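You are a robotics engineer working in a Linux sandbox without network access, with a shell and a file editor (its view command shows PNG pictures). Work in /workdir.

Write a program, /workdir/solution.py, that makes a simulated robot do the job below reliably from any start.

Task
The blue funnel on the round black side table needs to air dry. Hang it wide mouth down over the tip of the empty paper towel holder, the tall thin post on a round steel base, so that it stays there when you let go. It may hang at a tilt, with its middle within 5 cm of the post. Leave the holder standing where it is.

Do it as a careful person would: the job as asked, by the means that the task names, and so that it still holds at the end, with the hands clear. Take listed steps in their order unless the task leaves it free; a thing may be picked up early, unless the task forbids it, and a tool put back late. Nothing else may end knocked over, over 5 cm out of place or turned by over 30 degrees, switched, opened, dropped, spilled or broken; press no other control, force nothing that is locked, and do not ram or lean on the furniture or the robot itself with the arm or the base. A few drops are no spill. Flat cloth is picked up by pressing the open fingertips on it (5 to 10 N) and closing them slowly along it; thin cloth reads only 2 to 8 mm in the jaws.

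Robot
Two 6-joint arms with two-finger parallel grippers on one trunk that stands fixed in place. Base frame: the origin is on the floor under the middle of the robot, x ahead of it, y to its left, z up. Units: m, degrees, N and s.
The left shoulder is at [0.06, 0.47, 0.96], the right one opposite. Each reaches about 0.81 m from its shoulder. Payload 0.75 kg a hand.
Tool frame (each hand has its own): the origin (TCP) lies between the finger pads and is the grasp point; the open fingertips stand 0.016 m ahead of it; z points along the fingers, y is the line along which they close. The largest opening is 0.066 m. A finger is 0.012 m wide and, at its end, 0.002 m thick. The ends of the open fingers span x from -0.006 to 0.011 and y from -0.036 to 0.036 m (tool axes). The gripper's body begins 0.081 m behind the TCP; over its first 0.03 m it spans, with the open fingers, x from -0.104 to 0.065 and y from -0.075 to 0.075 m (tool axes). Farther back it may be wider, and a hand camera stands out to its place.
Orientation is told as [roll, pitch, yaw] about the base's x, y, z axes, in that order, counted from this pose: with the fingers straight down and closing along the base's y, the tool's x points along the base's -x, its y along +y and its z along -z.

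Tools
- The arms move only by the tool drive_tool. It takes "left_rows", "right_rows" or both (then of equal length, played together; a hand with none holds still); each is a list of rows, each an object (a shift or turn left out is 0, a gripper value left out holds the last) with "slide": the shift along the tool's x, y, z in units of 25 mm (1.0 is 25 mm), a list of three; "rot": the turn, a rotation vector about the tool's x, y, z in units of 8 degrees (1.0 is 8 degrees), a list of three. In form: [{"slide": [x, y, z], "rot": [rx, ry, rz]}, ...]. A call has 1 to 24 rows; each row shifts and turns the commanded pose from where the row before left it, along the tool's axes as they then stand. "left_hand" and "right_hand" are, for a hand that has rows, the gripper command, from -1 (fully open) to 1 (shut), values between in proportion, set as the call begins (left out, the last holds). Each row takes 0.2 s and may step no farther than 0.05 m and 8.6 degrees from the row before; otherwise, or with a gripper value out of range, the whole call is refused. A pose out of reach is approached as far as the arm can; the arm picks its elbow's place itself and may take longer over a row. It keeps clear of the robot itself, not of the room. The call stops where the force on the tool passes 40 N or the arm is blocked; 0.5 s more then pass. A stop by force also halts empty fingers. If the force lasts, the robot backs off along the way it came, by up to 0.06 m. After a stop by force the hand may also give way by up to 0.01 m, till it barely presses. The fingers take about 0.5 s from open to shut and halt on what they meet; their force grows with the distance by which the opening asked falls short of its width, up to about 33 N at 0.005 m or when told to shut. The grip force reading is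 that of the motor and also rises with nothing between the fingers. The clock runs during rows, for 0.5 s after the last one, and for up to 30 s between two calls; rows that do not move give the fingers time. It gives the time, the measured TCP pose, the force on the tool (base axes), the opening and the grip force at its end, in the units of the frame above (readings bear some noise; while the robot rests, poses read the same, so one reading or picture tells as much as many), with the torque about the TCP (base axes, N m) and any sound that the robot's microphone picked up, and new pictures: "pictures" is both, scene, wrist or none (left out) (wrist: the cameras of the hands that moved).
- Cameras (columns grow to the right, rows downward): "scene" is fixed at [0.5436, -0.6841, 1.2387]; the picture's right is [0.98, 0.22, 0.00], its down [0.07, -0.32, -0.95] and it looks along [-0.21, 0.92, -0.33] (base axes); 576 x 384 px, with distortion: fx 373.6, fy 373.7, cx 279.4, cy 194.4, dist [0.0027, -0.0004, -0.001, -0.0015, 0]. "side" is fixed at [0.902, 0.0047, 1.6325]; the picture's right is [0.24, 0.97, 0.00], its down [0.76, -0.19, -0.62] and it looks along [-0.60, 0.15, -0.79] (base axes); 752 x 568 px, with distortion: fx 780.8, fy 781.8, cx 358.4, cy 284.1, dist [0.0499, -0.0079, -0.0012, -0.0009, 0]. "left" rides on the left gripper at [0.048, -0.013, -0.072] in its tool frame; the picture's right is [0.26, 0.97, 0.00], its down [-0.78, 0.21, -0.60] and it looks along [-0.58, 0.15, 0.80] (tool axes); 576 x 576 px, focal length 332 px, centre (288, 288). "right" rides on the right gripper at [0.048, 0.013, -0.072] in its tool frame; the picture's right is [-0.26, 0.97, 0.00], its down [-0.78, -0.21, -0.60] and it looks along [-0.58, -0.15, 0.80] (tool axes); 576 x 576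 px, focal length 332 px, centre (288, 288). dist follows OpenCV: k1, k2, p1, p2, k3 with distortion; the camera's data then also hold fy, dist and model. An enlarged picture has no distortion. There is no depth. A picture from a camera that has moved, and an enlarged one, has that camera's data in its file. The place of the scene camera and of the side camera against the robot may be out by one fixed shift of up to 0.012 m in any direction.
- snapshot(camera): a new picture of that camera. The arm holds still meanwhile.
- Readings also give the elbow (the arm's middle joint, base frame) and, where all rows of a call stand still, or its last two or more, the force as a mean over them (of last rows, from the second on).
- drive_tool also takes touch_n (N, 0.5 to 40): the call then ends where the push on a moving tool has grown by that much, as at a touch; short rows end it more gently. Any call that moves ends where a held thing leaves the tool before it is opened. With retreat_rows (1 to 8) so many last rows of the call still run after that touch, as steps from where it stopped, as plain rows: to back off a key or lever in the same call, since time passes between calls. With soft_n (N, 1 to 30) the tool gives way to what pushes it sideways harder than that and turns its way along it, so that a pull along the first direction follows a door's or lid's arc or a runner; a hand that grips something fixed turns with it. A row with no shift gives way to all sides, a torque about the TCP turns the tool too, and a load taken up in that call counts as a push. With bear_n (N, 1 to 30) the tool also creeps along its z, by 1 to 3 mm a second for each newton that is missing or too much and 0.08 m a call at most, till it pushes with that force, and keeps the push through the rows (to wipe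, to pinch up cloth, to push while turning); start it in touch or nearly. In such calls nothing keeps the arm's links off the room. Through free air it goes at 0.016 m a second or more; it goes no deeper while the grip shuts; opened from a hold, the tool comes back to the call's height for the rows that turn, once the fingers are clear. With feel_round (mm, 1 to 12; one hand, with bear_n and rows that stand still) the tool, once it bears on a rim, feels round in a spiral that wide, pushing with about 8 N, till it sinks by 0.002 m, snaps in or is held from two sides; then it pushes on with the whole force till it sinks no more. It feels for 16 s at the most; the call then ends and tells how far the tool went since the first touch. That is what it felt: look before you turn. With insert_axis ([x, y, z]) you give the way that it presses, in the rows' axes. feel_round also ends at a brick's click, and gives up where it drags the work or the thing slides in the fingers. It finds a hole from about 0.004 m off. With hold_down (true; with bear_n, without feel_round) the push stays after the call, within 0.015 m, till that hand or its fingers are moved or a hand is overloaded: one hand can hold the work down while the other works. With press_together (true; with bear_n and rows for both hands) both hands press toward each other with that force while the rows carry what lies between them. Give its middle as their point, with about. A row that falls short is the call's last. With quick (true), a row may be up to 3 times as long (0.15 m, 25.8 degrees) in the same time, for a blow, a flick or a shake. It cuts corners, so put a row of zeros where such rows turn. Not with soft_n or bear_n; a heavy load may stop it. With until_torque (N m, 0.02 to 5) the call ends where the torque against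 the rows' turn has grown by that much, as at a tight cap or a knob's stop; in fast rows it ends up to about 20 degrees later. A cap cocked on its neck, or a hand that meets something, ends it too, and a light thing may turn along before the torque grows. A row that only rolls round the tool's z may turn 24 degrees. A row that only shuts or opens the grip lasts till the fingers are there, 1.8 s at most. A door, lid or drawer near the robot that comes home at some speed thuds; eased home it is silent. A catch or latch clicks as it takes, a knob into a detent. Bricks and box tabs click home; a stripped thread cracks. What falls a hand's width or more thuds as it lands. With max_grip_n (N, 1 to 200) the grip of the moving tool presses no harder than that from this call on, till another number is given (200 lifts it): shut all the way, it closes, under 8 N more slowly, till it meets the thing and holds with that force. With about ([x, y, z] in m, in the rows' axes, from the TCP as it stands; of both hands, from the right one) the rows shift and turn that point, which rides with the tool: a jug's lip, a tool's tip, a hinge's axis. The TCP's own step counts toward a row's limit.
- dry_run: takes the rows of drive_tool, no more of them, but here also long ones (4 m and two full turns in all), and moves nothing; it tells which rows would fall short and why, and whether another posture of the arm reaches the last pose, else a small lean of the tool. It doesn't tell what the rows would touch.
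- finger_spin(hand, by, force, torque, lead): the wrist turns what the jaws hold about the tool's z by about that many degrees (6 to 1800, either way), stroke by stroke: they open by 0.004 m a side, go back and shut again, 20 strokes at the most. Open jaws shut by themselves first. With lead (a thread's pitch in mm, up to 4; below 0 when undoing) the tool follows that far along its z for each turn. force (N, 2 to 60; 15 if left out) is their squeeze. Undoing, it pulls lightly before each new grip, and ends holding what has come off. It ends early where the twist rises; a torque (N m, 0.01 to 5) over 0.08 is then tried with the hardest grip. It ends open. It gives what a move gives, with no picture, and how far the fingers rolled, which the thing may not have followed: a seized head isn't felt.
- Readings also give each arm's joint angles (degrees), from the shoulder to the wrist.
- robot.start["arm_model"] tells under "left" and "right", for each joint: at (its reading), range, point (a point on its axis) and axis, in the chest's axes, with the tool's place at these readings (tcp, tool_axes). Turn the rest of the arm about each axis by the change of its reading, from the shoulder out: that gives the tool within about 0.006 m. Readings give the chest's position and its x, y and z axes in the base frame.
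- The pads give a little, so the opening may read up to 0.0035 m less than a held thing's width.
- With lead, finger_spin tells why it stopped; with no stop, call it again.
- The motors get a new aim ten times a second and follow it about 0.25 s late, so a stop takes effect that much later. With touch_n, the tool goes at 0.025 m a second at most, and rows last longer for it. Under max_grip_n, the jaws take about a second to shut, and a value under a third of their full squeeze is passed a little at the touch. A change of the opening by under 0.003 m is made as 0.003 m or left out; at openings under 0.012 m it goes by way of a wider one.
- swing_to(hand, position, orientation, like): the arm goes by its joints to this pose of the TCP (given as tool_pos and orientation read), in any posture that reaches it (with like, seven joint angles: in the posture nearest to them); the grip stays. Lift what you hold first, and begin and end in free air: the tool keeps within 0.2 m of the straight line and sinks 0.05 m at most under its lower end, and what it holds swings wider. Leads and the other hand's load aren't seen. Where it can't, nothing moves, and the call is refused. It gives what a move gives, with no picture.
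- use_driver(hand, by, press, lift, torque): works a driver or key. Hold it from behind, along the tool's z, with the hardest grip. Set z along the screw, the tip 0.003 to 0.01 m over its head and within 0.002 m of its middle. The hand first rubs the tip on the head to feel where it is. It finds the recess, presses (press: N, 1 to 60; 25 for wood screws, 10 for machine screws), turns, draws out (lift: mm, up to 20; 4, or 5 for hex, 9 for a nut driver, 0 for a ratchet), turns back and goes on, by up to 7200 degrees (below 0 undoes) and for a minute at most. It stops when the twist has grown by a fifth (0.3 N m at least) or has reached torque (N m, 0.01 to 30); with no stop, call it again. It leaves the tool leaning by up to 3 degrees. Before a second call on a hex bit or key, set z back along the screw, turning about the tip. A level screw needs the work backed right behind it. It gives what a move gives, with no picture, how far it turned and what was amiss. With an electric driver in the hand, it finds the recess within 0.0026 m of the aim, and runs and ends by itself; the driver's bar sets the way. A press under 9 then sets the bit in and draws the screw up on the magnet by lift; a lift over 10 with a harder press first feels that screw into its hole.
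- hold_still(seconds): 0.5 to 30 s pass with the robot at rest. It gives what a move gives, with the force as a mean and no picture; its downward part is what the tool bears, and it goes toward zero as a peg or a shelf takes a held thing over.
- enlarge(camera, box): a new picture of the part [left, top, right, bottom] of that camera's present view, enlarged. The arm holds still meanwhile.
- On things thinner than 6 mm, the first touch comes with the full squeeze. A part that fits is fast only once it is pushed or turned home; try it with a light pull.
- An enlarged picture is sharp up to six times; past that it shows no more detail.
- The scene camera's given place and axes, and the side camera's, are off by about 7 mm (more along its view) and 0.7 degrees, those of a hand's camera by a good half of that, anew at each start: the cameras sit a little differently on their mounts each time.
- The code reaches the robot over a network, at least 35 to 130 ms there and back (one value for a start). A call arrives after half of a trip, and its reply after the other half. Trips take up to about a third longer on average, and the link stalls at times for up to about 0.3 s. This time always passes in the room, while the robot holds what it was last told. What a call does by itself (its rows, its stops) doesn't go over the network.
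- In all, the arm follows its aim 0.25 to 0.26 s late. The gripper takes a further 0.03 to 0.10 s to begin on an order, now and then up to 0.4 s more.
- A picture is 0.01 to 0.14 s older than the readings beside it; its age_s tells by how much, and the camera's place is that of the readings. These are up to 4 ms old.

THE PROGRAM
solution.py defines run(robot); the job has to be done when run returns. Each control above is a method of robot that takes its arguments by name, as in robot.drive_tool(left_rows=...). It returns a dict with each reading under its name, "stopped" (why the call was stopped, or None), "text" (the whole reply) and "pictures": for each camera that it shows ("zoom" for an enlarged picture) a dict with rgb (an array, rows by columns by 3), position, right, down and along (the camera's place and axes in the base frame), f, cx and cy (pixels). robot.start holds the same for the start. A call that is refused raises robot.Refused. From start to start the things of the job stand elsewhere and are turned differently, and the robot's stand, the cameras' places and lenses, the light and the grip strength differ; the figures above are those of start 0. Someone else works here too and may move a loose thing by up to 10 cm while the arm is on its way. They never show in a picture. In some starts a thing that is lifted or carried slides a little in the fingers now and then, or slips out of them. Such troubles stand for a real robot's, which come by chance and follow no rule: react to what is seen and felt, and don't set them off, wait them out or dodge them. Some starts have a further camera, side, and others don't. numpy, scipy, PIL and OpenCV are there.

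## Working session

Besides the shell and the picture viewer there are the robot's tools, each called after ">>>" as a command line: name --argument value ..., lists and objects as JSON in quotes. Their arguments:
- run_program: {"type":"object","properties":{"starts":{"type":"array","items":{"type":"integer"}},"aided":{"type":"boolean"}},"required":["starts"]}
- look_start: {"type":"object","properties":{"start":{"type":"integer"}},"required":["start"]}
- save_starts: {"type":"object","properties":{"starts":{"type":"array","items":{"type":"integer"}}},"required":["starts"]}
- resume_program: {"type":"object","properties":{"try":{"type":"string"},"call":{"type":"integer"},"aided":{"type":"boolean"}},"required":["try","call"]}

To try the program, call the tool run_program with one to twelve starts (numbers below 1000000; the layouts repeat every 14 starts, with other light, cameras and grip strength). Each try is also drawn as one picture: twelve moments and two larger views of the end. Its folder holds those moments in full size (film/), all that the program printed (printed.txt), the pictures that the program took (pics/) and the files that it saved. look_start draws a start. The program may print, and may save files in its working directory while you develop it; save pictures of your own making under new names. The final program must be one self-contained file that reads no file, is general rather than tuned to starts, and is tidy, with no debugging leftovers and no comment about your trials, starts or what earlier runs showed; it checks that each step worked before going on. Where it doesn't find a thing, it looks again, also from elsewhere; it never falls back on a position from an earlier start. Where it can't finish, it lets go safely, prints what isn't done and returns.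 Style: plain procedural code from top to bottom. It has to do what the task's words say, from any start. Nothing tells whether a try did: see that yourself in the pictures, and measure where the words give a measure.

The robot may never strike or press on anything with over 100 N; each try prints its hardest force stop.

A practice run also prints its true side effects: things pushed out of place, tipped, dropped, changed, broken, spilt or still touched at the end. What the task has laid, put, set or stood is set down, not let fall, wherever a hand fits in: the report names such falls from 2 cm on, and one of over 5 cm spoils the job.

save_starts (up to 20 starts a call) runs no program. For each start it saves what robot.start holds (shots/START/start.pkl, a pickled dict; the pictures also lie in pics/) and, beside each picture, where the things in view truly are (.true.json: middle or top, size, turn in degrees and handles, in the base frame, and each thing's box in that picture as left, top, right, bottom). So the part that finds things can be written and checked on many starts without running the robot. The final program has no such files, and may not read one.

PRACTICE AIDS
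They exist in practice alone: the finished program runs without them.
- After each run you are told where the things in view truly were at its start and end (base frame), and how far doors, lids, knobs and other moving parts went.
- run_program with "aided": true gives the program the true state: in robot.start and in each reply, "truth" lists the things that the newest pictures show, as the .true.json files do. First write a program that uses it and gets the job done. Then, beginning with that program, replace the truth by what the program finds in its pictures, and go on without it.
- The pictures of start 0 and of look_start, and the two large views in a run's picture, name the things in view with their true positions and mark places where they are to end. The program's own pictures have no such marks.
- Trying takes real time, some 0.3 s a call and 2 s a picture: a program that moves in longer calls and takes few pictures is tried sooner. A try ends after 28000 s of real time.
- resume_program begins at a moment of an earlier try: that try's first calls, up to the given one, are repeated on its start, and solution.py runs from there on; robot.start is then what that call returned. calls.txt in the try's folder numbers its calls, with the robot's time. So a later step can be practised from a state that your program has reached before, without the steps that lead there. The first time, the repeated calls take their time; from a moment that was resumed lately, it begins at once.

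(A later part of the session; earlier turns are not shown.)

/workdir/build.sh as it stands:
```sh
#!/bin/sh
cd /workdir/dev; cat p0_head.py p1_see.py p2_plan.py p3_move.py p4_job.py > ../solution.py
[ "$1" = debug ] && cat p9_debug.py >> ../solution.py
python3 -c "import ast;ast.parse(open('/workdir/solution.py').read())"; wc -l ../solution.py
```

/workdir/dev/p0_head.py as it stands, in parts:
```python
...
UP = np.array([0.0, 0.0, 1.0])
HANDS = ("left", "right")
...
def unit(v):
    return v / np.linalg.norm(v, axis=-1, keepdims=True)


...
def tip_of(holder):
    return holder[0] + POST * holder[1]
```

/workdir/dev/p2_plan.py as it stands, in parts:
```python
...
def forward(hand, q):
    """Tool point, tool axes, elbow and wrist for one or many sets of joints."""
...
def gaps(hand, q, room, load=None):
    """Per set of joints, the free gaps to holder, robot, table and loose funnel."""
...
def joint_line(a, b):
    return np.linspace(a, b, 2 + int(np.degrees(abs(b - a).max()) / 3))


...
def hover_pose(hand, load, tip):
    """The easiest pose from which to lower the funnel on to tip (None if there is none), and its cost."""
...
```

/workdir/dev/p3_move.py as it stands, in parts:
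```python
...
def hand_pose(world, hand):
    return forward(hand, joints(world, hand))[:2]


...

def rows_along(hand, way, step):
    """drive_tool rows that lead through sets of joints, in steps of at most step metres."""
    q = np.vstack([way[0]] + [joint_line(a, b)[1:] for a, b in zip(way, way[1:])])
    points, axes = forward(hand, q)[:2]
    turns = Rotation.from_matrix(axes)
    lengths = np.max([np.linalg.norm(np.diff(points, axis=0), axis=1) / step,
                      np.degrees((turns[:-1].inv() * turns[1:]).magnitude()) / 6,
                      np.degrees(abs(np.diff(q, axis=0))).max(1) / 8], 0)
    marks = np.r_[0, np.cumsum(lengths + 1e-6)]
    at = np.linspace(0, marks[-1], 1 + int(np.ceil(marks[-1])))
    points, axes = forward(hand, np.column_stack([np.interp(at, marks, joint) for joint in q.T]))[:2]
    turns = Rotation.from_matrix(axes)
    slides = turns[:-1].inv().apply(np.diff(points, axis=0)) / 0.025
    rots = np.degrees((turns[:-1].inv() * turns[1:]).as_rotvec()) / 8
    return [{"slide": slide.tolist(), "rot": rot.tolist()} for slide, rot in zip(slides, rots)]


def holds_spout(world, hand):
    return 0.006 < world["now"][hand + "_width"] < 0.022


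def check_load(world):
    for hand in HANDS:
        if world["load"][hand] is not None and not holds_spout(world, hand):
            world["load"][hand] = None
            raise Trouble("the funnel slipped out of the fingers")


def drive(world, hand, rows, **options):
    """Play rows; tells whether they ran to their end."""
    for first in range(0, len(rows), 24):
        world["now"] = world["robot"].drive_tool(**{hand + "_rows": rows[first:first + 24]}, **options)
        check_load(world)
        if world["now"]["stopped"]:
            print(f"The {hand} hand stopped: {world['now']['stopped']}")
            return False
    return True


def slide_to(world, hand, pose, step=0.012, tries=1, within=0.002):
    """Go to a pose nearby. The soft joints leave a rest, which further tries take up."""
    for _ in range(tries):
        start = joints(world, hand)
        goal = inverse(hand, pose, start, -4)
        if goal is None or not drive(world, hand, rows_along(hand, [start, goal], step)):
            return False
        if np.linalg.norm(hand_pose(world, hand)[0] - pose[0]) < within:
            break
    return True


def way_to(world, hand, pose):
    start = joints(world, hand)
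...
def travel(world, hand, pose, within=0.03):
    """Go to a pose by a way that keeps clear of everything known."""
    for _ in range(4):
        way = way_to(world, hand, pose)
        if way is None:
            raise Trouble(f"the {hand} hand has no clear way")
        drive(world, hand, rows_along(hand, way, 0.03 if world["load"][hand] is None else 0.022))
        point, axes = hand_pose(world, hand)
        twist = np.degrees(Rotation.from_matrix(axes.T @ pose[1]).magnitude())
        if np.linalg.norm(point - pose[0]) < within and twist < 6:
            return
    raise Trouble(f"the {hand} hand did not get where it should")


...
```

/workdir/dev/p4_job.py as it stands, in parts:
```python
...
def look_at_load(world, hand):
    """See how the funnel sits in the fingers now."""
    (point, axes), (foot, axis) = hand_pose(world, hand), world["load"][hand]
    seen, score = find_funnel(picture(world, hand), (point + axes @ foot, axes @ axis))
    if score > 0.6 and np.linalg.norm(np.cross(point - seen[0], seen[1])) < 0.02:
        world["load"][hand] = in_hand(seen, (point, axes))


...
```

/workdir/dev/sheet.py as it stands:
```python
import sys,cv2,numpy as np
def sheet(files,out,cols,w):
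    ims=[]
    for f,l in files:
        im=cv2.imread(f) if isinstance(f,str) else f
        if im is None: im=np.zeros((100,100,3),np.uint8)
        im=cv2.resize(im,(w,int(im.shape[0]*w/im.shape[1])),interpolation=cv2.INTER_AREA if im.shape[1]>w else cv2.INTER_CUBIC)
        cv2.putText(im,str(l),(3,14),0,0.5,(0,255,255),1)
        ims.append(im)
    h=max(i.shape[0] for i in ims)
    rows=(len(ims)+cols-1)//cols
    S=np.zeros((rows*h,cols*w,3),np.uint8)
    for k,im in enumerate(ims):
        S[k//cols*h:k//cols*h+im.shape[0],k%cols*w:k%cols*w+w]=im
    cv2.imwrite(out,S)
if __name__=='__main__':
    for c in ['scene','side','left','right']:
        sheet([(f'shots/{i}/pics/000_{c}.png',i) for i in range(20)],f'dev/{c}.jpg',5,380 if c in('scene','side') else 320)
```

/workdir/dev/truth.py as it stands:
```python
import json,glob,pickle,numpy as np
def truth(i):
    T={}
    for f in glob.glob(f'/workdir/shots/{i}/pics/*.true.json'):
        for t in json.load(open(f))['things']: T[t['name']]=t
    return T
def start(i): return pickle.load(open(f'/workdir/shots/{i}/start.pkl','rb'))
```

>>> run_program --starts '[120077]' --aided true

```text
start 120077: the program ran to its end; ended at 62 s after 66 calls; force stops 0; side effects: none; picture: runs/024_start120077/film.png
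truly, at the start (base frame, m): funnel middle [0.599, -0.24, 0.662], turned 73.0 degrees; paper towel holder middle [0.425, 0.024, 0.776], turned 102.0 degrees
truly, at the end (base frame, m): funnel middle [0.423, 0.034, 0.956], turned 105.0 degrees; paper towel holder middle [0.425, 0.024, 0.776], turned 102.0 degrees
Done: the funnel hangs on the post.
```

```bash
cd /workdir && head -60 runs/024_start120077/log.txt | cut -c1-260; cat > solution.py <<'EOF'
def run(robot):
    s=robot.start
    for k,v in s.items():
        if k not in ('pictures','arm_model','text'): print(k,v)
    print(s.get('text'))
    for c in ('scene','side','left','right'):
        try: robot.snapshot(camera=c)
        except Exception as e: print(c,e)
EOF
```

```text
  funnel 0.98 [ 0.637  -0.3001  0.6275] tilt 5.9
  holder 0.72 [0.4335 0.0279 0.5925] tilt 5.7
  funnel none
  holder none
   t3.8 l 12 rows  at [0.2545, 0.244, 1.179] q [43, -26, 0, 97, 10, 82, -18] F 14 w 0.0659 
  funnel 0.70 [ 0.6089 -0.2588  0.6128] tilt 4.4
  holder 0.89 [0.4156 0.012  0.5981] tilt 3.6
   t6.7 r 4 rows  at [0.3434, -0.2771, 1.152] q [37, -5, 0, 79, -4, 100, 24] F 19 w 0.0659 
  funnel 0.97 [ 0.6276 -0.3064  0.6139] tilt 5.9
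  holder 0.66 [ 0.4045 -0.0253  0.5492] tilt 5.1
  ROUTE right holder [0.4156 0.012  0.5981] load (array([0.0705, 0.    , 0.0591]), array([-0.766 , -0.    , -0.6428]))
   way [[16.1, 59.1, 144.3, -0.0, -14.3, 0.0], [22.9, 42.1, 168.0, -0.0, -38.0, -0.0], [22.9, 8.3, 131.9, -0.0, -1.9, 0.0], [22.9, -6.0, 92.4, 0.0, 37.6, -0.0], [53.6, 28.5, 89.5, -0.0, 40.5, -0.0]]
   mingap [0.06   0.1145 0.051  1.    ]
PLAN right 50 0 0.092 (array([ 0.6276, -0.3064,  0.5981]), array([0., 0., 1.])) [0.4156 0.012  0.5981]
  holder 0.89 [0.4162 0.0151 0.5979] tilt 3.6
   t11.7 r 16 rows  at [0.569, -0.3227, 0.7961] q [16, 37, 0, 89, 1, 37, -1] F 7 w 0.0659 
  funnel 0.96 [ 0.5906 -0.2591  0.5947] tilt 4.3 grip in tool [ -4.8  60.9 116.6] axis [-0.3   0.08 -0.95]
  ROUTE right holder [0.4162 0.0151 0.5979] load (array([0.0705, 0.    , 0.0591]), array([-0.766 , -0.    , -0.6428]))
   way [[23.5, 57.4, 146.9, -0.0, -16.9, 0.0], [29.4, 44.9, 160.9, -0.0, -30.9, -0.0], [29.4, 15.8, 129.8, 0.0, 0.2, -0.0], [29.4, 2.7, 92.7, 0.0, 37.3, -0.0], [53.7, 29.1, 89.2, -0.0, 40.8, -0.0]]
   mingap [0.06   0.1395 0.051  1.    ]
PLAN right 50 0 0.092 (array([ 0.5871, -0.2405,  0.5979]), array([0., 0., 1.])) [0.4162 0.0151 0.5979]
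  holder 0.88 [0.4174 0.0133 0.5976] tilt 3.6
   t13.5 r 3 rows  at [0.5236, -0.2716, 0.7691] q [23, 37, 0, 95, 0, 33, 0] F 12 w 0.0659 
  funnel 0.95 [ 0.595  -0.2515  0.5991] tilt 4.2 grip in tool [-51.2  -2.8  94.5] axis [-0.26  0.07 -0.96]
  holder 0.90 [0.4171 0.0143 0.5979] tilt 3.6
   t16.4 r 8 rows  at [0.5477, -0.2618, 0.7486] q [23, 42, 0, 112, -1, -25, -5] F 7 w 0.0659 
  funnel 1.00 [ 0.5868 -0.227   0.5956] tilt 2.7 grip in tool [12.2 21.  78.1] axis [-0.79 -0.04 -0.61]
   t17.6 r 2 rows  at [0.5335, -0.2475, 0.7298] q [26, 44, 0, 112, 3, -26, -5] F 11 w 0.0659 
   t18.3 r 1 rows  at [0.5372, -0.2451, 0.7323] q [26, 44, 0, 112, 4, -26, -5] F 13 w 0.0659 
  funnel 0.88 [ 0.5906 -0.2248  0.5954] tilt 2.6 grip in tool [-3.8  0.  73.8] axis [-0.78 -0.   -0.62]
   t19.6 r 3 rows  at [0.5626, -0.2326, 0.7141] q [26, 50, 0, 104, 5, -24, -5] F 16 w 0.0659 
  funnel 0.95 [ 0.5897 -0.2285  0.597 ] tilt 3.1 grip in tool [ 0.  -3.1 38.8] axis [-0.79  0.   -0.61]
   t20.7 r 2 rows  at [0.581, -0.2261, 0.6989] q [26, 54, 0, 97, 4, -21, -6] F 17 w 0.0659 
  funnel 0.95 [ 0.5885 -0.2316  0.5982] tilt 4.1 grip in tool [-0.5 -4.4 13. ] axis [-0.8 -0.  -0.6]
   t21.6 r 1 rows  at [0.5923, -0.225, 0.6902] q [25, 56, 0, 94, 3, -20, -5] F 17 w 0.0659 
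  funnel 0.98 [ 0.5862 -0.2333  0.5986] tilt 4.9 grip in tool [ 1.2 -1.7 -2.2] axis [-0.81 -0.   -0.58]
   t23.1 r 3 rows {'right_hand': 0.3} at [0.5925, -0.2249, 0.6888] q [25, 56, 0, 94, 3, -20, -4] F 14 w 0.0227 
   t24.5 r 3 rows {'right_hand': 1} at [0.5928, -0.2248, 0.6889] q [25, 56, 0, 94, 3, -20, -4] F 14 w 0.0155 
   t26.1 r 5 rows  at [0.5874, -0.2281, 0.7242] q [25, 50, 0, 97, 4, -15, -5] F 20 w 0.0155 
  funnel 0.94 [ 0.5794 -0.2389  0.6343] tilt 5.7 grip in tool [ 0.1 -4.  -4.3] axis [-0.8  -0.   -0.59]
  LOAD h 89.6 [-0.8  -0.   -0.59]
  ROUTE right holder [0.4171 0.0143 0.5979] load (array([ 0.0742, -0.004 ,  0.0503]), array([-0.8049, -0.0005, -0.5934]))
   way [[25.0, 61.1, 147.0, 3.5, -15.2, -5.0], [31.2, 48.9, 161.7, 2.0, -29.9, -3.3], [31.2, 18.5, 130.6, -38.5, 1.6, 36.9], [31.2, 4.7, 92.1, -1.6, 39.7, -0.4], [54.1, 28.2, 92.0, -0.7, 34.4, 0.9]]
   mingap [0.06   0.1383 0.026  1.    ]
   t34.6 r 36 rows  at [0.4107, 0.0107, 1.1142] q [54, 14, 0, 76, -3, 35, 2] F 20 w 0.0139 
  funnel 0.95 [0.4152 0.0062 1.0225] tilt 3.8 grip in tool [ 3.9 -3.6 -5.7] axis [-0.77 -0.   -0.63]
  LOAD h 91.4 [-0.77 -0.   -0.63]
   t36.6 l 6 rows  at [0.2325, 0.1899, 1.0195] q [61, -23, 0, 126, -6, 48, 12] F 7 w 0.0659 
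  holder 0.91 [0.4124 0.0051 0.5999] tilt 3.4
  measured (array([0.4379, 0.0115, 0.613 ]), array([-0.0609, -0.0088,  0.9981]))
  funnel 0.76 [ 0.3989 -0.0059  1.0377] tilt 10.3 grip in tool [-280.4   -5.    36. ] axis [-0.53 -0.17 -0.83]
  funnel 0.69 [ 0.3983 -0.0051  1.0378] tilt 10.1 grip in tool [-279.    -4.9   34.9] axis [-0.53 -0.17 -0.83]
WATCH depth,beside [-75.2  10.6] tilt 7.9 rel [-16.6 -20.9 135.5] true [-15.2 -21.6 136.5] tilt 8 ERR [-1.4  0.7 -1. ]
   t41.5 r 7 rows  at [0.4296, 0.0389, 1.0771] q [55, 25, 0, 63, -6, 44, 2] F 26 w 0.0139 
   t42.3 r 1 rows  at [0.4287, 0.0392, 1.0763] q [55, 25, 0, 63, -5, 44, 2] F 5 w 0.0139 
   t43.1 r 1 rows  at [0.4271, 0.0381, 1.0699] q [55, 25, 0, 64, -5, 44, 2] F 13 w 0.0139 
  funnel 0.74 [0.4137 0.0083 0.9929] tilt 2.7 grip in tool [-253.5   28.    66.7] axis [-0.48 -0.04 -0.88]
  funnel 0.76 [0.4128 0.0088 0.9931] tilt 2.4 grip in tool [-252.8   28.    66. ] axis [-0.48 -0.04 -0.88]
WATCH depth,beside [-27.9   2.5] tilt 1.1 rel [-0.7  0.7 90.4] true [-1.1  1.4 90.5] tilt 1 ERR [ 0.4 -0.8 -0.1]
   t45.1 r 5 rows  at [0.4287, 0.0364, 1.038] q [55, 25, 0, 71, -5, 37, 2] F 9 w 0.0139 
```

>>> resume_program --try "023_start120077" --call 42 --aided true

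```text
start 120077: the program ran to its end; ended at 49 s after 4 calls; force stops 0; side effects: funnel is still touched; picture: runs/025_start120077/film.png
truly, at the start (base frame, m): funnel middle [0.599, -0.24, 0.662], turned 73.0 degrees; paper towel holder middle [0.425, 0.024, 0.776], turned 102.0 degrees
truly, at the end (base frame, m): funnel middle [0.482, -0.212, 0.822], turned 88.0 degrees; paper towel holder middle [0.425, 0.024, 0.776], turned 102.0 degrees; round side table middle [0.53, -0.122, 0.3], turned 90.0 degrees
stopped None
time_s 48.7
left_tool_pos [0.253, 0.2759, 1.1614]
left_orientation [-2.4, -11.2, -66.7]
left_force [-1.6, 0.7, -1.5]
left_ft_torque [-0.07, -0.03, 0.05]
left_width 0.0659
left_gripper_force 0.0
left_joint angles [40.0, -19.3, 0.0, 91.0, 7.2, 99.3, -25.3]
left_elbow [0.0271, 0.498, 1.2629]
right_tool_pos [0.4837, -0.21, 0.8864]
right_orientation [1.1, -46.7, 30.1]
right_force [3.6, -0.9, -10.4]
right_ft_torque [0.17, -0.31, 0.08]
right_width 0.0134
right_gripper_force 23.4
right_joint angles [31.5, 15.4, 0.0, 118.9, -9.2, -1.0, 10.1]
right_elbow [0.177, -0.398, 1.2329]
right hand out of reach, approached as far as the arm can row 13 (row 13: the arm can't take that pose from this posture; short by 0.009 m and 1.0 degrees)
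right joints allow a turn about the tool's z of [290.0, -240.0]
chest position [0.0001, -0.0001, 0.96]
chest axes [[1.0, 0.0, 0.0], [0.0, 1.0, 0.0], [0.0, 0.0, 1.0]]
truth [{'name': 'funnel', 'centre': [0.482, -0.212, 0.822], 'size': [0.135, 0.115, 0.125], 'yaw': 88.0, 'tilt': 4, 'foot_top_z': [0.754, 0.891]}, {'name': 'paper towel holder', 'centre': [0.425, 0.024, 0.776], 'size': [0.146, 0.146, 0.353], 'yaw': 102.0, 'tilt': 0, 'foot_top_z': [0.6, 0.953]}, {'name': 'round side table', 'centre': [0.53, -0.122, 0.3], 'size': [0.732, 0.732, 0.6], 'yaw': 90.0, 'tilt': 0, 'foot_top_z': [0.0, 0.6]}]
time_s: 48.7
left_tool_pos: [0.253, 0.2759, 1.1614]
left_orientation: [-2.4, -11.2, -66.7]
left_force: [-1.6, 0.7, -1.5]
left_ft_torque: [-0.07, -0.03, 0.05]
left_width: 0.0659
left_gripper_force: 0.0
left_joint angles: [40.0, -19.3, 0.0, 91.0, 7.2, 99.3, -25.3]
left_elbow: [0.0271, 0.498, 1.2629]
right_tool_pos: [0.4837, -0.21, 0.8864]
right_orientation: [1.1, -46.7, 30.1]
right_force: [3.6, -0.9, -10.4]
right_ft_torque: [0.17, -0.31, 0.08]
right_width: 0.0134
right_gripper_force: 23.4
right_joint angles: [31.5, 15.4, 0.0, 118.9, -9.2, -1.0, 10.1]
right_elbow: [0.177, -0.398, 1.2329]
right hand out of reach, approached as far as the arm can: row 13 (row 13: the arm can't take that pose from this posture; short by 0.009 m and 1.0 degrees)
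right joints allow a turn about the tool's z of: [290.0, -240.0]
chest position: [0.0001, -0.0001, 0.96]
chest axes: [[1.0, 0.0, 0.0], [0.0, 1.0, 0.0], [0.0, 0.0, 1.0]]
```

>>> resume_program --try "023_start120077" --call 43 --aided true

```text
start 120077: the program ran to its end; ended at 53 s after 4 calls; force stops 0; side effects: towel holder is still touched; picture: runs/026_start120077/film.png
truly, at the start (base frame, m): funnel middle [0.599, -0.24, 0.662], turned 73.0 degrees; paper towel holder middle [0.425, 0.024, 0.776], turned 102.0 degrees
truly, at the end (base frame, m): funnel middle [0.519, 0.0, 0.676], turned 124.0 degrees; paper towel holder middle [0.421, 0.03, 0.779], turned 97.0 degrees; round side table middle [0.53, -0.122, 0.3], turned 90.0 degrees
stopped stopped in row 12 (right hand): the held thing left the tool; the commanded pose is now the measured one
time_s 52.3
left_tool_pos [0.2529, 0.276, 1.1614]
left_orientation [-2.4, -11.1, -66.7]
left_force [-2.7, 3.5, -7.3]
left_ft_torque [-0.29, -0.26, 0.04]
left_width 0.0659
left_gripper_force 0.0
left_joint angles [40.0, -19.3, 0.0, 90.9, 7.2, 99.4, -25.3]
left_elbow [0.0271, 0.498, 1.2629]
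right_tool_pos [0.4114, 0.0282, 0.893]
right_orientation [2.2, -51.6, 53.5]
right_force [3.1, 1.9, 0.7]
right_ft_torque [-0.23, 0.18, 0.13]
right_width 0.0
right_gripper_force 18.5
right_joint angles [54.2, 31.0, 0.0, 93.4, 22.7, 4.4, -22.2]
right_elbow [0.18, -0.303, 1.1869]
right joints allow a turn about the tool's z of [210.0, -160.0]
chest position [0.0001, -0.0001, 0.96]
chest axes [[1.0, 0.0, 0.0], [0.0, 1.0, 0.0], [0.0, 0.0, 1.0]]
heard thud
stopped in row 12 (right hand) the held thing left the tool; the commanded pose is now the measured one
truth [{'name': 'funnel', 'centre': [0.519, 0.0, 0.676], 'size': [0.135, 0.115, 0.125], 'yaw': 124.0, 'tilt': 14, 'foot_top_z': [0.594, 0.759]}, {'name': 'paper towel holder', 'centre': [0.421, 0.03, 0.779], 'size': [0.146, 0.146, 0.353], 'yaw': 97.0, 'tilt': 2, 'foot_top_z': [0.599, 0.959]}, {'name': 'round side table', 'centre': [0.53, -0.122, 0.3], 'size': [0.732, 0.732, 0.6], 'yaw': 90.0, 'tilt': 0, 'foot_top_z': [0.0, 0.6]}]
time_s: 52.3
left_tool_pos: [0.2529, 0.276, 1.1614]
left_orientation: [-2.4, -11.1, -66.7]
left_force: [-2.7, 3.5, -7.3]
left_ft_torque: [-0.29, -0.26, 0.04]
left_width: 0.0659
left_gripper_force: 0.0
left_joint angles: [40.0, -19.3, 0.0, 90.9, 7.2, 99.4, -25.3]
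left_elbow: [0.0271, 0.498, 1.2629]
right_tool_pos: [0.4114, 0.0282, 0.893]
right_orientation: [2.2, -51.6, 53.5]
right_force: [3.1, 1.9, 0.7]
right_ft_torque: [-0.23, 0.18, 0.13]
right_width: 0.0
right_gripper_force: 18.5
right_joint angles: [54.2, 31.0, 0.0, 93.4, 22.7, 4.4, -22.2]
right_elbow: [0.18, -0.303, 1.1869]
right joints allow a turn about the tool's z of: [210.0, -160.0]
chest position: [0.0001, -0.0001, 0.96]
chest axes: [[1.0, 0.0, 0.0], [0.0, 1.0, 0.0], [0.0, 0.0, 1.0]]
heard: thud
stopped in row 12 (right hand): the held thing left the tool; the commanded pose is now the measured one
```

```bash
cd /workdir && cp dev/final_v2.py solution.py && ls runs | wc -l && grep -h "short" runs/*/log.txt | cut -c1-330 | head -40; grep -l "short" runs/*/log.txt | wc -l; ls runs/*/log.txt | wc -l
```

```text
161
   t28.9 l 17 rows  at [0.5566, 0.0264, 1.1044] q [42, 28, 0, 61, -5, 32, 5] F 24 w 0.0132 ['left hand out of reach, approached as far as the arm can: row 16 (row 16: joint 4, 6 at its end (1 is at the shoulder); short by 0.01 m and 2.0 degrees)']
   t27.3 r 38 rows  at [0.5273, 0.0229, 1.2458] q [46, 25, 0, 60, -92, -1, 89] F 14 w 0.014 ["right hand out of reach, approached as far as the arm can: row 6 (row 6: the arm can't take that pose from this posture; short by 0.019 m and 4.0 degrees)"]
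   t28.0 r 12 rows  at [0.5316, 0.0205, 1.2446] q [46, 25, 0, 60, -92, 0, 89] F 11 w 0.014 ["right hand out of reach, approached as far as the arm can: row 1 (row 1: the arm can't take that pose from this posture; short by 0.011 m and 2.0 degrees)"]
   t35.7 l 17 rows  at [0.4185, 0.2075, 0.8905] q [36, 7, 0, 129, -53, -1, 30] F 7 w 0.0659 ["left hand out of reach, approached as far as the arm can: row 5 (row 5: the arm can't take that pose from this posture; short by 0.017 m and 3.0 degrees)"]
   t30.4 l 41 rows  at [0.5611, 0.1182, 1.2553] q [35, 10, 0, 78, -90, 0, 86] F 14 w 0.017 ["left hand out of reach, approached as far as the arm can: row 8 (row 8: the arm can't take that pose from this posture; short by 0.011 m and 3.0 degrees)"]
   t39.4 l 42 rows  at [0.6824, 0.0229, 1.1928] q [35, 56, 0, 16, -160, -11, 159] F 18 w 0.013 ['left hand out of reach, approached as far as the arm can: row 6 (row 6: the arm is stretched; short by 0.007 m and 0.0 degrees)']
   t56.9 l 19 rows  at [0.479, 0.1072, 0.8661] q [41, 26, 0, 106, -62, 0, 46] F 5 w 0.066 ["left hand out of reach, approached as far as the arm can: row 5 (row 5: the arm can't take that pose from this posture; short by 0.008 m and 1.0 degrees)"]
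   t39.3 l 31 rows  at [0.4442, -0.0809, 0.7906] q [55, 53, 0, 74, -26, 1, 25] F 4 w 0.013 ["left hand out of reach, approached as far as the arm can: row 5 (row 5: the arm can't take that pose from this posture; short by 0.009 m and 1.0 degrees)"]
   t40.1 l 4 rows  at [0.4362, -0.0822, 0.7856] q [56, 53, 0, 75, -27, 0, 26] F 4 w 0.013 ["left hand out of reach, approached as far as the arm can: row 1 (row 1: the arm can't take that pose from this posture; short by 0.011 m and 1.0 degrees)"]
   t34.2 l 14 rows  at [0.2465, 0.1732, 0.6987] q [45, 37, 0, 123, 58, 28, -153] F 12 w 0.0166 ["left hand out of reach, approached as far as the arm can: row 6 (row 6: the arm would meet the robot's body; short by 0.006 m and 6.0 degrees)"]
   t35.1 l 9 rows  at [0.2464, 0.1732, 0.6987] q [45, 37, 0, 123, 58, 28, -153] F 11 w 0.0166 ["left hand out of reach, approached as far as the arm can: row 1 (row 1: the arm would meet the robot's body; short by 0.012 m and 6.0 degrees)"]
   t65.2 l 42 rows  at [0.5169, 0.0053, 1.2619] q [45, 19, 0, 67, -92, 0, 90] F 15 w 0.0165 ["left hand out of reach, approached as far as the arm can: row 9 (row 9: the arm can't take that pose from this posture; short by 0.008 m and 2.0 degrees)"]
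   t76.4 r 23 rows  at [0.4904, -0.2911, 0.8883] q [23, 11, 0, 124, -74, 0, 19] F 5 w 0.0657 ["right hand out of reach, approached as far as the arm can: row 9 (row 9: the arm can't take that pose from this posture; short by 0.024 m and 5.0 degrees)"]
   t33.4 l 15 rows  at [0.2805, 0.1457, 0.7397] q [44, 48, 0, 140, -25, -74, -45] F 7 w 0.0158 ["left hand out of reach, approached as far as the arm can: row 9 (row 9: the arm would meet the robot's body; short by 0.005 m and 6.0 degrees)"]
   t34.1 l 7 rows  at [0.2803, 0.1458, 0.7396] q [44, 48, 0, 140, -25, -74, -45] F 7 w 0.0158 ["left hand out of reach, approached as far as the arm can: row 1 (row 1: the arm would meet the robot's body; short by 0.011 m and 6.0 degrees)"]
   t40.4 l 21 rows  at [0.3986, 0.1609, 0.8881] q [42, 10, 0, 126, -23, 0, -22] F 9 w 0.066 ["left hand out of reach, approached as far as the arm can: row 9 (row 9: the arm can't take that pose from this posture; short by 0.019 m and 4.0 degrees)"]
   t31.4 l 46 rows  at [0.5517, 0.0445, 1.2677] q [41, 19, 0, 66, -92, 0, 90] F 14 w 0.0173 ["left hand out of reach, approached as far as the arm can: row 11 (row 11: the arm can't take that pose from this posture; short by 0.005 m and 1.0 degrees)"]
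11
94
```

```bash
cd /workdir && cat dev/t_rand2.py; cat dev/lib.py; cat runs/*start106/printed.txt; cat runs/*start110/printed.txt;  cat runs/*start110/calls.txt | head -60 | tr '\n' ';'
```

```text
import sys,time; sys.path.insert(0,'/workdir')
from multiprocessing import Pool
import numpy as np
exec(open('/workdir/solution.py').read())
def readings(q):
    out={}
    for h in HANDS:
        a=q[h]; m=-SIDE[h]
        out[h+'_joint angles']=np.degrees([m*a[0],a[1]-CRANK,0,a[2]-(a[1]-CRANK),m*a[3],a[4],m*a[5]])
    return out
def one(i):
    r=np.random.default_rng(i)
    while True:
        f=np.array([r.uniform(.24,.7),r.uniform(-.4,.4),.6]); h=np.array([r.uniform(.28,.76),r.uniform(-.35,.35),.6])
        if .17<np.linalg.norm(f-h)<.45 and any(np.linalg.norm(level(f-S))<.66 and np.linalg.norm(level(h-S))<.77 and np.linalg.norm(level(f-S))>.28 for S in SHOULDER.values()): break
    if 0:
        while True:
            a=r.uniform(0,6.3); g=f+r.uniform(.05,.1)*np.array([np.cos(a),np.sin(a),0])
            if np.linalg.norm(g-h)>.14: f=g; break
    q={k:inverse(k,lookout_pose(k,h)) for k in HANDS}
    if any(v is None for v in q.values()): return i,f,h,'no lookout'
    world={'now':readings(q),'load':dict.fromkeys(HANDS),'holder':(h,UP),'funnel':(f,UP),'missed':[],'sightings':{}}
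    try:
        hand,z,height=plan_grip(world)
        grip=grip_pose(world['funnel'],z,height)
        def go(hand,pose,what):
            way=way_to(world,hand,pose)
            if way is None: raise Trouble('no way '+what)
            q[hand]=way[-1]; world['now']=readings(q)
        go(hand,standoff_pose(world['funnel'],grip),'standoff'); go(hand,drawn_back(grip,APPROACH),'pre')
        q[hand]=inverse(hand,raised(grip,LIFT),q[hand],-4); world['now']=readings(q)
        world['load'][hand]=in_hand(world['funnel'],grip)
        go(hand,hover_pose(hand,world['load'][hand],tip_of(world['holder']))[0],'hover')
        globals()['travel']=lambda w,hand,pose,within=0: go(hand,pose,'watch')
        take_watch(world,OTHER[hand],0)
        return i,f,h,'ok'
    except Trouble as t: return i,f,h,str(t)
if __name__=='__main__':
    with Pool(2) as p: R=p.map(one,range(600),4)
    bad=[r for r in R if r[3]!='ok']; print(len(bad),'of',len(R))
    for i,f,h,w in bad: print(i,f[:2].round(2),h[:2].round(2),round(np.linalg.norm(f-h),2),w)
import sys,time,glob,json; sys.path.insert(0,'/workdir/dev')
from truth import *
from sheet import sheet
exec(''.join(open(f'/workdir/dev/{n}.py').read() for n in('p0_head','p1_see','p2_plan')))
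np.set_printoptions(precision=4,suppress=True,linewidth=200)
def things(i):
    T=truth(i); f=np.array(T['funnel']['centre']); y=np.radians(T['funnel']['yaw']); f-=.01*np.array([np.cos(y),np.sin(y),0]); f[2]=.6
    h=np.array(T['paper towel holder']['centre']); h[2]=.6
    return (f,UP),(h,UP)
def load(f):
    p={k:(np.array(v) if isinstance(v,list) else v) for k,v in json.load(open(f[:-4]+'.json')).items()}
    p['rgb']=cv2.imread(f)[...,::-1].copy(); return p
def draw(pic,items,k=1):
    im=(255*(pic['rgb'][...,::-1]/255)**.7).astype(np.uint8).copy()
    im=cv2.resize(im,None,fx=k,fy=k,interpolation=cv2.INTER_CUBIC)
    for shape,pose in items:
        if pose is None: continue
        for q in (project(pic,outline(shape,pose,pic['position'])[0])+.5)*k-.5:
            if abs(q).max()<5000: cv2.circle(im,tuple(int(round(v)) for v in q),1 if k>1 else 0,(0,0,255) if shape is HOLDER else (0,255,255),-1)
    return im
Looking again from elsewhere: the funnel can't be lined up with the post.
Done: the funnel hangs on the post.
Trouble: the funnel slipped out of the fingers.
Trouble: the funnel isn't where the hand can take it as planned.
Done: the funnel hangs on the post.
1 3.7 s drive_tool;2 3.8 s snapshot;3 6.0 s drive_tool;4 6.1 s snapshot;5 6.7 s snapshot;6 10.8 s drive_tool;7 10.9 s snapshot;8 11.1 s snapshot;9 13.6 s drive_tool;10 13.7 s snapshot;11 15.0 s drive_tool;12 15.8 s drive_tool;13 15.9 s snapshot;14 17.0 s drive_tool;15 17.8 s drive_tool;16 17.9 s snapshot;17 18.8 s drive_tool;18 18.9 s snapshot;19 20.4 s drive_tool;20 21.8 s drive_tool;21 23.4 s drive_tool;22 23.6 s snapshot;23 26.6 s drive_tool;24 28.3 s drive_tool;25 31.1 s drive_tool;26 32.6 s drive_tool;27 32.7 s snapshot;28 36.6 s drive_tool;29 36.7 s snapshot;30 37.4 s snapshot;31 41.8 s drive_tool;32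 41.9 s snapshot;33 42.1 s snapshot;34 44.9 s drive_tool;35 45.0 s snapshot;36 46.3 s drive_tool;37 49.1 s drive_tool;38 50.5 s drive_tool;39 50.6 s snapshot;40 55.3 s drive_tool;41 55.4 s snapshot;42 57.7 s drive_tool;43 57.9 s snapshot;44 62.1 s drive_tool;45 62.3 s snapshot;46 62.4 s snapshot;47 65.1 s drive_tool;48 65.2 s snapshot;49 66.3 s drive_tool;50 67.1 s drive_tool;51 67.2 s snapshot;52 68.4 s drive_tool;53 69.2 s drive_tool;54 69.4 s snapshot;55 70.2 s drive_tool;56 70.3 s snapshot;57 71.8 s drive_tool;58 73.3 s drive_tool;59 74.9 s drive_tool;60 75.0 s snapshot;
```

```bash
cd /workdir && ls -d runs/*start110 runs/*start106 runs/*start46 runs/*start95; cat > solution.py <<'EOF'
def run(robot):
    s=robot.start
    print([l for l in s['text'].split('\n') if l.startswith(('stopped','heard','left hand','right hand')) or 'joint angles' in l or 'tool_pos' in l])
    print(s.get('truth'))
EOF
cp dev/final_v2.py /tmp/keep.py
```

```text
runs/010_start46
runs/020_start95
runs/022_start106
runs/022_start110
```

>>> resume_program --try "022_start110" --call 23 --aided true

```text
start 110: the program ran to its end; ended at 27 s after 0 calls; force stops 0; side effects: none; picture: runs/027_start110/film.png
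truly, at the start (base frame, m): funnel middle [0.618, -0.214, 0.662], turned 168.0 degrees; paper towel holder middle [0.461, 0.1, 0.776], turned -156.0 degrees
truly, at the end (base frame, m): funnel middle [0.539, -0.128, 0.662], turned 179.0 degrees; paper towel holder middle [0.461, 0.1, 0.776], turned -156.0 degrees; round side table middle [0.565, -0.1, 0.3], turned 90.0 degrees
['left_tool_pos: [0.264, 0.243, 1.1753]', 'left_joint angles: [43.8, -24.0, 0.0, 95.5, 6.6, 82.3, -12.7]', 'right_tool_pos: [0.5373, -0.1127, 0.8187]', 'right_joint angles: [36.6, 38.3, 0.0, 98.8, -3.7, -10.1, 3.7]', 'stopped in row 9 (right hand): the held thing left the tool; the commanded pose is now the measured one']
[{'name': 'funnel', 'centre': [0.539, -0.128, 0.662], 'size': [0.135, 0.115, 0.125], 'yaw': 179.0, 'tilt': 0, 'foot_top_z': [0.6, 0.725]}, {'name': 'paper towel holder', 'centre': [0.461, 0.1, 0.776], 'size': [0.146, 0.146, 0.353], 'yaw': -156.0, 'tilt': 0, 'foot_top_z': [0.6, 0.953]}, {'name': 'round side table', 'centre': [0.565, -0.1, 0.3], 'size': [0.732, 0.732, 0.6], 'yaw': 90.0, 'tilt': 0, 'foot_top_z': [0.0, 0.6]}]
```

```bash
cd /workdir && cat runs/020_start95/printed.txt; cat runs/020_start95/calls.txt | head -40 | tr '\n' ';'; echo; grep -n -B12 -A3 slipped runs/010_start46/log.txt | cut -c1-200 | head -40
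```

```text
Trouble: the funnel slipped out of the fingers.
Trouble: the funnel isn't where the hand can take it as planned.
Done: the funnel hangs on the post.
1 3.4 s drive_tool;2 3.6 s snapshot;3 7.0 s drive_tool;4 7.2 s snapshot;5 8.1 s snapshot;6 12.8 s drive_tool;7 12.9 s snapshot;8 13.1 s snapshot;9 15.8 s drive_tool;10 15.9 s snapshot;11 17.0 s drive_tool;12 17.8 s drive_tool;13 17.9 s snapshot;14 19.1 s drive_tool;15 20.0 s drive_tool;16 20.1 s snapshot;17 21.0 s drive_tool;18 21.1 s snapshot;19 22.8 s drive_tool;20 24.3 s drive_tool;21 25.9 s drive_tool;22 26.0 s snapshot;23 28.0 s drive_tool;24 30.1 s drive_tool;25 32.9 s drive_tool;26 33.7 s drive_tool;27 33.9 s snapshot;28 38.0 s drive_tool;29 38.1 s snapshot;30 39.2 s snapshot;31 43.8 s drive_tool;32 43.9 s snapshot;33 44.1 s snapshot;34 46.8 s drive_tool;35 46.9 s snapshot;36 48.2 s drive_tool;37 51.0 s drive_tool;38 51.9 s drive_tool;39 52.0 s snapshot;40 56.4 s drive_tool;
34-   t33.6 l 3 rows  at [0.4572, 0.1954, 0.707] q [37, 51, 0, 122, 6, -53, -1] F 12 w 0.0659 
35-   t34.4 l 1 rows  at [0.4606, 0.1926, 0.7058] q [37, 51, 0, 120, 6, -51, 0] F 10 w 0.0659 
36-  funnel 1.00 [0.4696 0.1876 0.6051] tilt 4.9 grip in tool [-1.3  2.8 19.1] axis [-0.9   0.01 -0.43]
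37-   t35.4 l 2 rows  at [0.4765, 0.1845, 0.7006] q [36, 53, 0, 116, 5, -50, 1] F 13 w 0.0659 
38-  funnel 1.00 [0.4711 0.1879 0.6042] tilt 3.6 grip in tool [4.3 2.8 0.6] axis [-0.9  -0.   -0.44]
39-   t36.3 l 1 rows  at [0.4771, 0.1871, 0.6972] q [36, 53, 0, 116, 5, -49, 1] F 11 w 0.0659 
40-  funnel 1.00 [0.4717 0.1884 0.6041] tilt 2.6 grip in tool [ 1.5  0.3 -1.6] axis [-0.88 -0.01 -0.47]
41-   t37.9 l 3 rows {'left_hand': 0.3} at [0.4774, 0.1881, 0.6956] q [36, 53, 0, 116, 5, -49, 1] F 11 w 0.023 
42-   t39.3 l 3 rows {'left_hand': 1} at [0.4776, 0.188, 0.6956] q [36, 53, 0, 116, 5, -49, 1] F 9 w 0.0172 
43-   t40.8 l 5 rows  at [0.4734, 0.191, 0.7336] q [36, 45, 0, 120, 5, -44, 0] F 17 w 0.0172 
44-  funnel 1.00 [0.4654 0.1921 0.6425] tilt 3.8 grip in tool [ 0.5 -0.8 -2.7] axis [-0.88 -0.01 -0.47]
45-  LOAD h 91.2 [-0.88 -0.01 -0.47]
46:Trouble: the funnel slipped out of the fingers.
47-   t44.3 l 3 rows {'left_hand': -1} at [0.4823, 0.1892, 0.8097] q [36, 32, 0, 123, 9, -33, -4] F 2 w 0.0659 
48-   t47.0 l 11 rows  at [0.4102, 0.2318, 0.8967] q [37, 6, 0, 141, 15, -25, -9] F 16 w 0.0659 
49-   t50.6 l 15 rows  at [0.2823, 0.2592, 1.1618] q [41, -18, 0, 90, 3, 92, -8] F 7 w 0.0659 
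```

```bash
cd /workdir && python3 - <<'EOF'
import re
p='dev/p3_move.py'; s=open(p).read()
old=s[s.index('def rows_along'):s.index('def holds_spout')]
new='''def rows_along(hand, way, step):
    """drive_tool rows that lead through sets of joints in steps of at most step metres, and where each begins."""
    q = np.vstack([way[0]] + [joint_line(a, b)[1:] for a, b in zip(way, way[1:])])
    points, axes = forward(hand, q)[:2]
    turns = Rotation.from_matrix(axes)
    lengths = np.max([np.linalg.norm(np.diff(points, axis=0), axis=1) / step,
                      np.degrees((turns[:-1].inv() * turns[1:]).magnitude()) / 6,
                      np.degrees(abs(np.diff(q, axis=0))).max(1) / 8], 0)
    marks = np.r_[0, np.cumsum(lengths + 1e-6)]
    at = np.linspace(0, marks[-1], 1 + int(np.ceil(marks[-1])))
    points, axes = forward(hand, np.column_stack([np.interp(at, marks, joint) for joint in q.T]))[:2]
    turns = Rotation.from_matrix(axes)
    slides = turns[:-1].inv().apply(np.diff(points, axis=0)) / 0.025
    rots = np.degrees((turns[:-1].inv() * turns[1:]).as_rotvec()) / 8
    return [{"slide": slide.tolist(), "rot": rot.tolist()} for slide, rot in zip(slides, rots)], points[:-1]


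'''
s=s.replace(old,new)
old=s[s.index('def drive'):s.index('def slide_to')]
new='''def drive(world, hand, rows, **options):
    """Play up to 24 rows; tells whether nothing stopped them."""
    world["now"] = world["robot"].drive_tool(**{hand + "_rows": rows}, **options)
    check_load(world)
    if world["now"]["stopped"]:
        print(f"The {hand} hand stopped: {world['now']['stopped']}")
    return not world["now"]["stopped"]


def follow(world, hand, way, step):
    """Drive through sets of joints; tells whether nothing stopped the hand.

    Rows count from where the hand is, so the rest is left out once the hand is off its way.
    """
    rows, points = rows_along(hand, way, step)
    for first in range(0, len(rows), 24):
        if np.linalg.norm(hand_pose(world, hand)[0] - points[first]) > 0.03:
            break
        if not drive(world, hand, rows[first:first + 24]):
            return False
    return True


'''
s=s.replace(old,new)
s=s.replace('not drive(world, hand, rows_along(hand, [start, goal], step))','not follow(world, hand, [start, goal], step)')
s=s.replace('drive(world, hand, rows_along(hand, way, 0.03 if world["load"][hand] is None else 0.022))','follow(world, hand, way, 0.03 if world["load"][hand] is None else 0.022)')
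s=s.replace('''    """Go to a pose by a way that keeps clear of everything known."""
    for _ in range(4):''','''    """Go to a pose by a way that keeps clear of everything known, planning anew if the hand falls short."""
    for _ in range(6):''')
open(p,'w').write(s)
EOF
grep -n "rows_along\|follow(" dev/p*.py
cat > dev/p8_test.py <<'EOF'

def run(robot):
    world = {"robot": robot, "now": robot.start, "load": dict.fromkeys(HANDS),
             "holder": (np.array([0.417,0.014,0.598]),UP), "funnel": None, "sightings": {}, "missed": []}
    hand='right'
    world['load'][hand]=(np.array([ 0.0742, -0.0 ,  0.0503]), unit(np.array([-0.8049, -0.0005, -0.5934])))
    look_at_load(world,hand)
    hover = hover_pose(hand, world["load"][hand], tip_of(world["holder"]))[0]
    travel(world, hand, hover, 0.025)
_route=route
def route(hand,start,goal,room,load=None):
    r=_route(hand,start,goal,room,load)
    if r is not None and load is not None:
        q=np.vstack([joint_line(a,b) for a,b in zip(r,r[1:])])
        print('   way',[np.degrees(w).round(1).tolist() for w in r],gaps(hand,q,room,load).min(0))
    return r
EOF
./build.sh && cat dev/p8_test.py dev/p9_debug.py >> solution.py
```

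```text
dev/p3_move.py:19:def rows_along(hand, way, step):
dev/p3_move.py:56:def follow(world, hand, way, step):
dev/p3_move.py:61:    rows, points = rows_along(hand, way, step)
dev/p3_move.py:75:        if goal is None or not follow(world, hand, [start, goal], step):
dev/p3_move.py:94:        follow(world, hand, way, 0.03 if world["load"][hand] is None else 0.022)
1090 ../solution.py
```

>>> resume_program --try "023_start120077" --call 41 --aided true

```text
start 120077: the program ran to its end; ended at 56 s after 3 calls; force stops 0; side effects: funnel is still touched; picture: runs/028_start120077/film.png
truly, at the start (base frame, m): funnel middle [0.599, -0.24, 0.662], turned 73.0 degrees; paper towel holder middle [0.425, 0.024, 0.776], turned 102.0 degrees
truly, at the end (base frame, m): funnel middle [0.412, 0.019, 1.049], turned 113.0 degrees; paper towel holder middle [0.425, 0.024, 0.776], turned 102.0 degrees
```

```bash
cd /workdir && cat $(ls -d runs/* | tail -1)/log.txt | cut -c1-330
```

```text
  funnel 0.40 [ 0.5644 -0.3153  0.6078] tilt 31.8 grip in tool [  5.9 -15.9  54.9] axis [-0.98 -0.11 -0.18]
  LOAD h 89.6 [-0.8  -0.   -0.59]
   way [[19.1, 56.6, 153.3, 8.9, -21.5, -7.0], [24.6, 45.5, 168.6, 6.1, -36.7, -3.2], [24.6, 10.7, 132.7, 80.6, -3.7, -78.9], [24.6, -4.1, 92.1, -5.6, 40.1, 5.9], [53.6, 28.1, 92.0, -0.0, 34.4, -0.0]] [0.06   0.1152 0.0295 1.    ]
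   t51.4 r 24 rows  at [0.4463, -0.2585, 1.0623] q [25, -12, 0, 117, 19, 26, -18] F 11 w 0.0134 
   t55.8 r 19 rows  at [0.4129, 0.0119, 1.1115] q [54, 15, 0, 76, -4, 35, 2] F 20 w 0.0133 
```

```bash
cd /workdir && python3 -c "
import cv2,numpy as np
ims=[cv2.imread(f'runs/023_start120077/pics/{n}_right.png') for n in ('041','044','048')]
import glob
ims+= [cv2.imread(f) for f in sorted(glob.glob('runs/028_start120077/pics/*right.png'))[-1:]]
im=np.vstack([np.hstack(ims[:2]),np.hstack(ims[2:4])]); cv2.imwrite('/tmp/v.png',(255*(im/255)**.7).astype(np.uint8))"; ls runs/028_start120077/pics
```

```text
049_right.json
049_right.png
050_right.json
050_right.png
```

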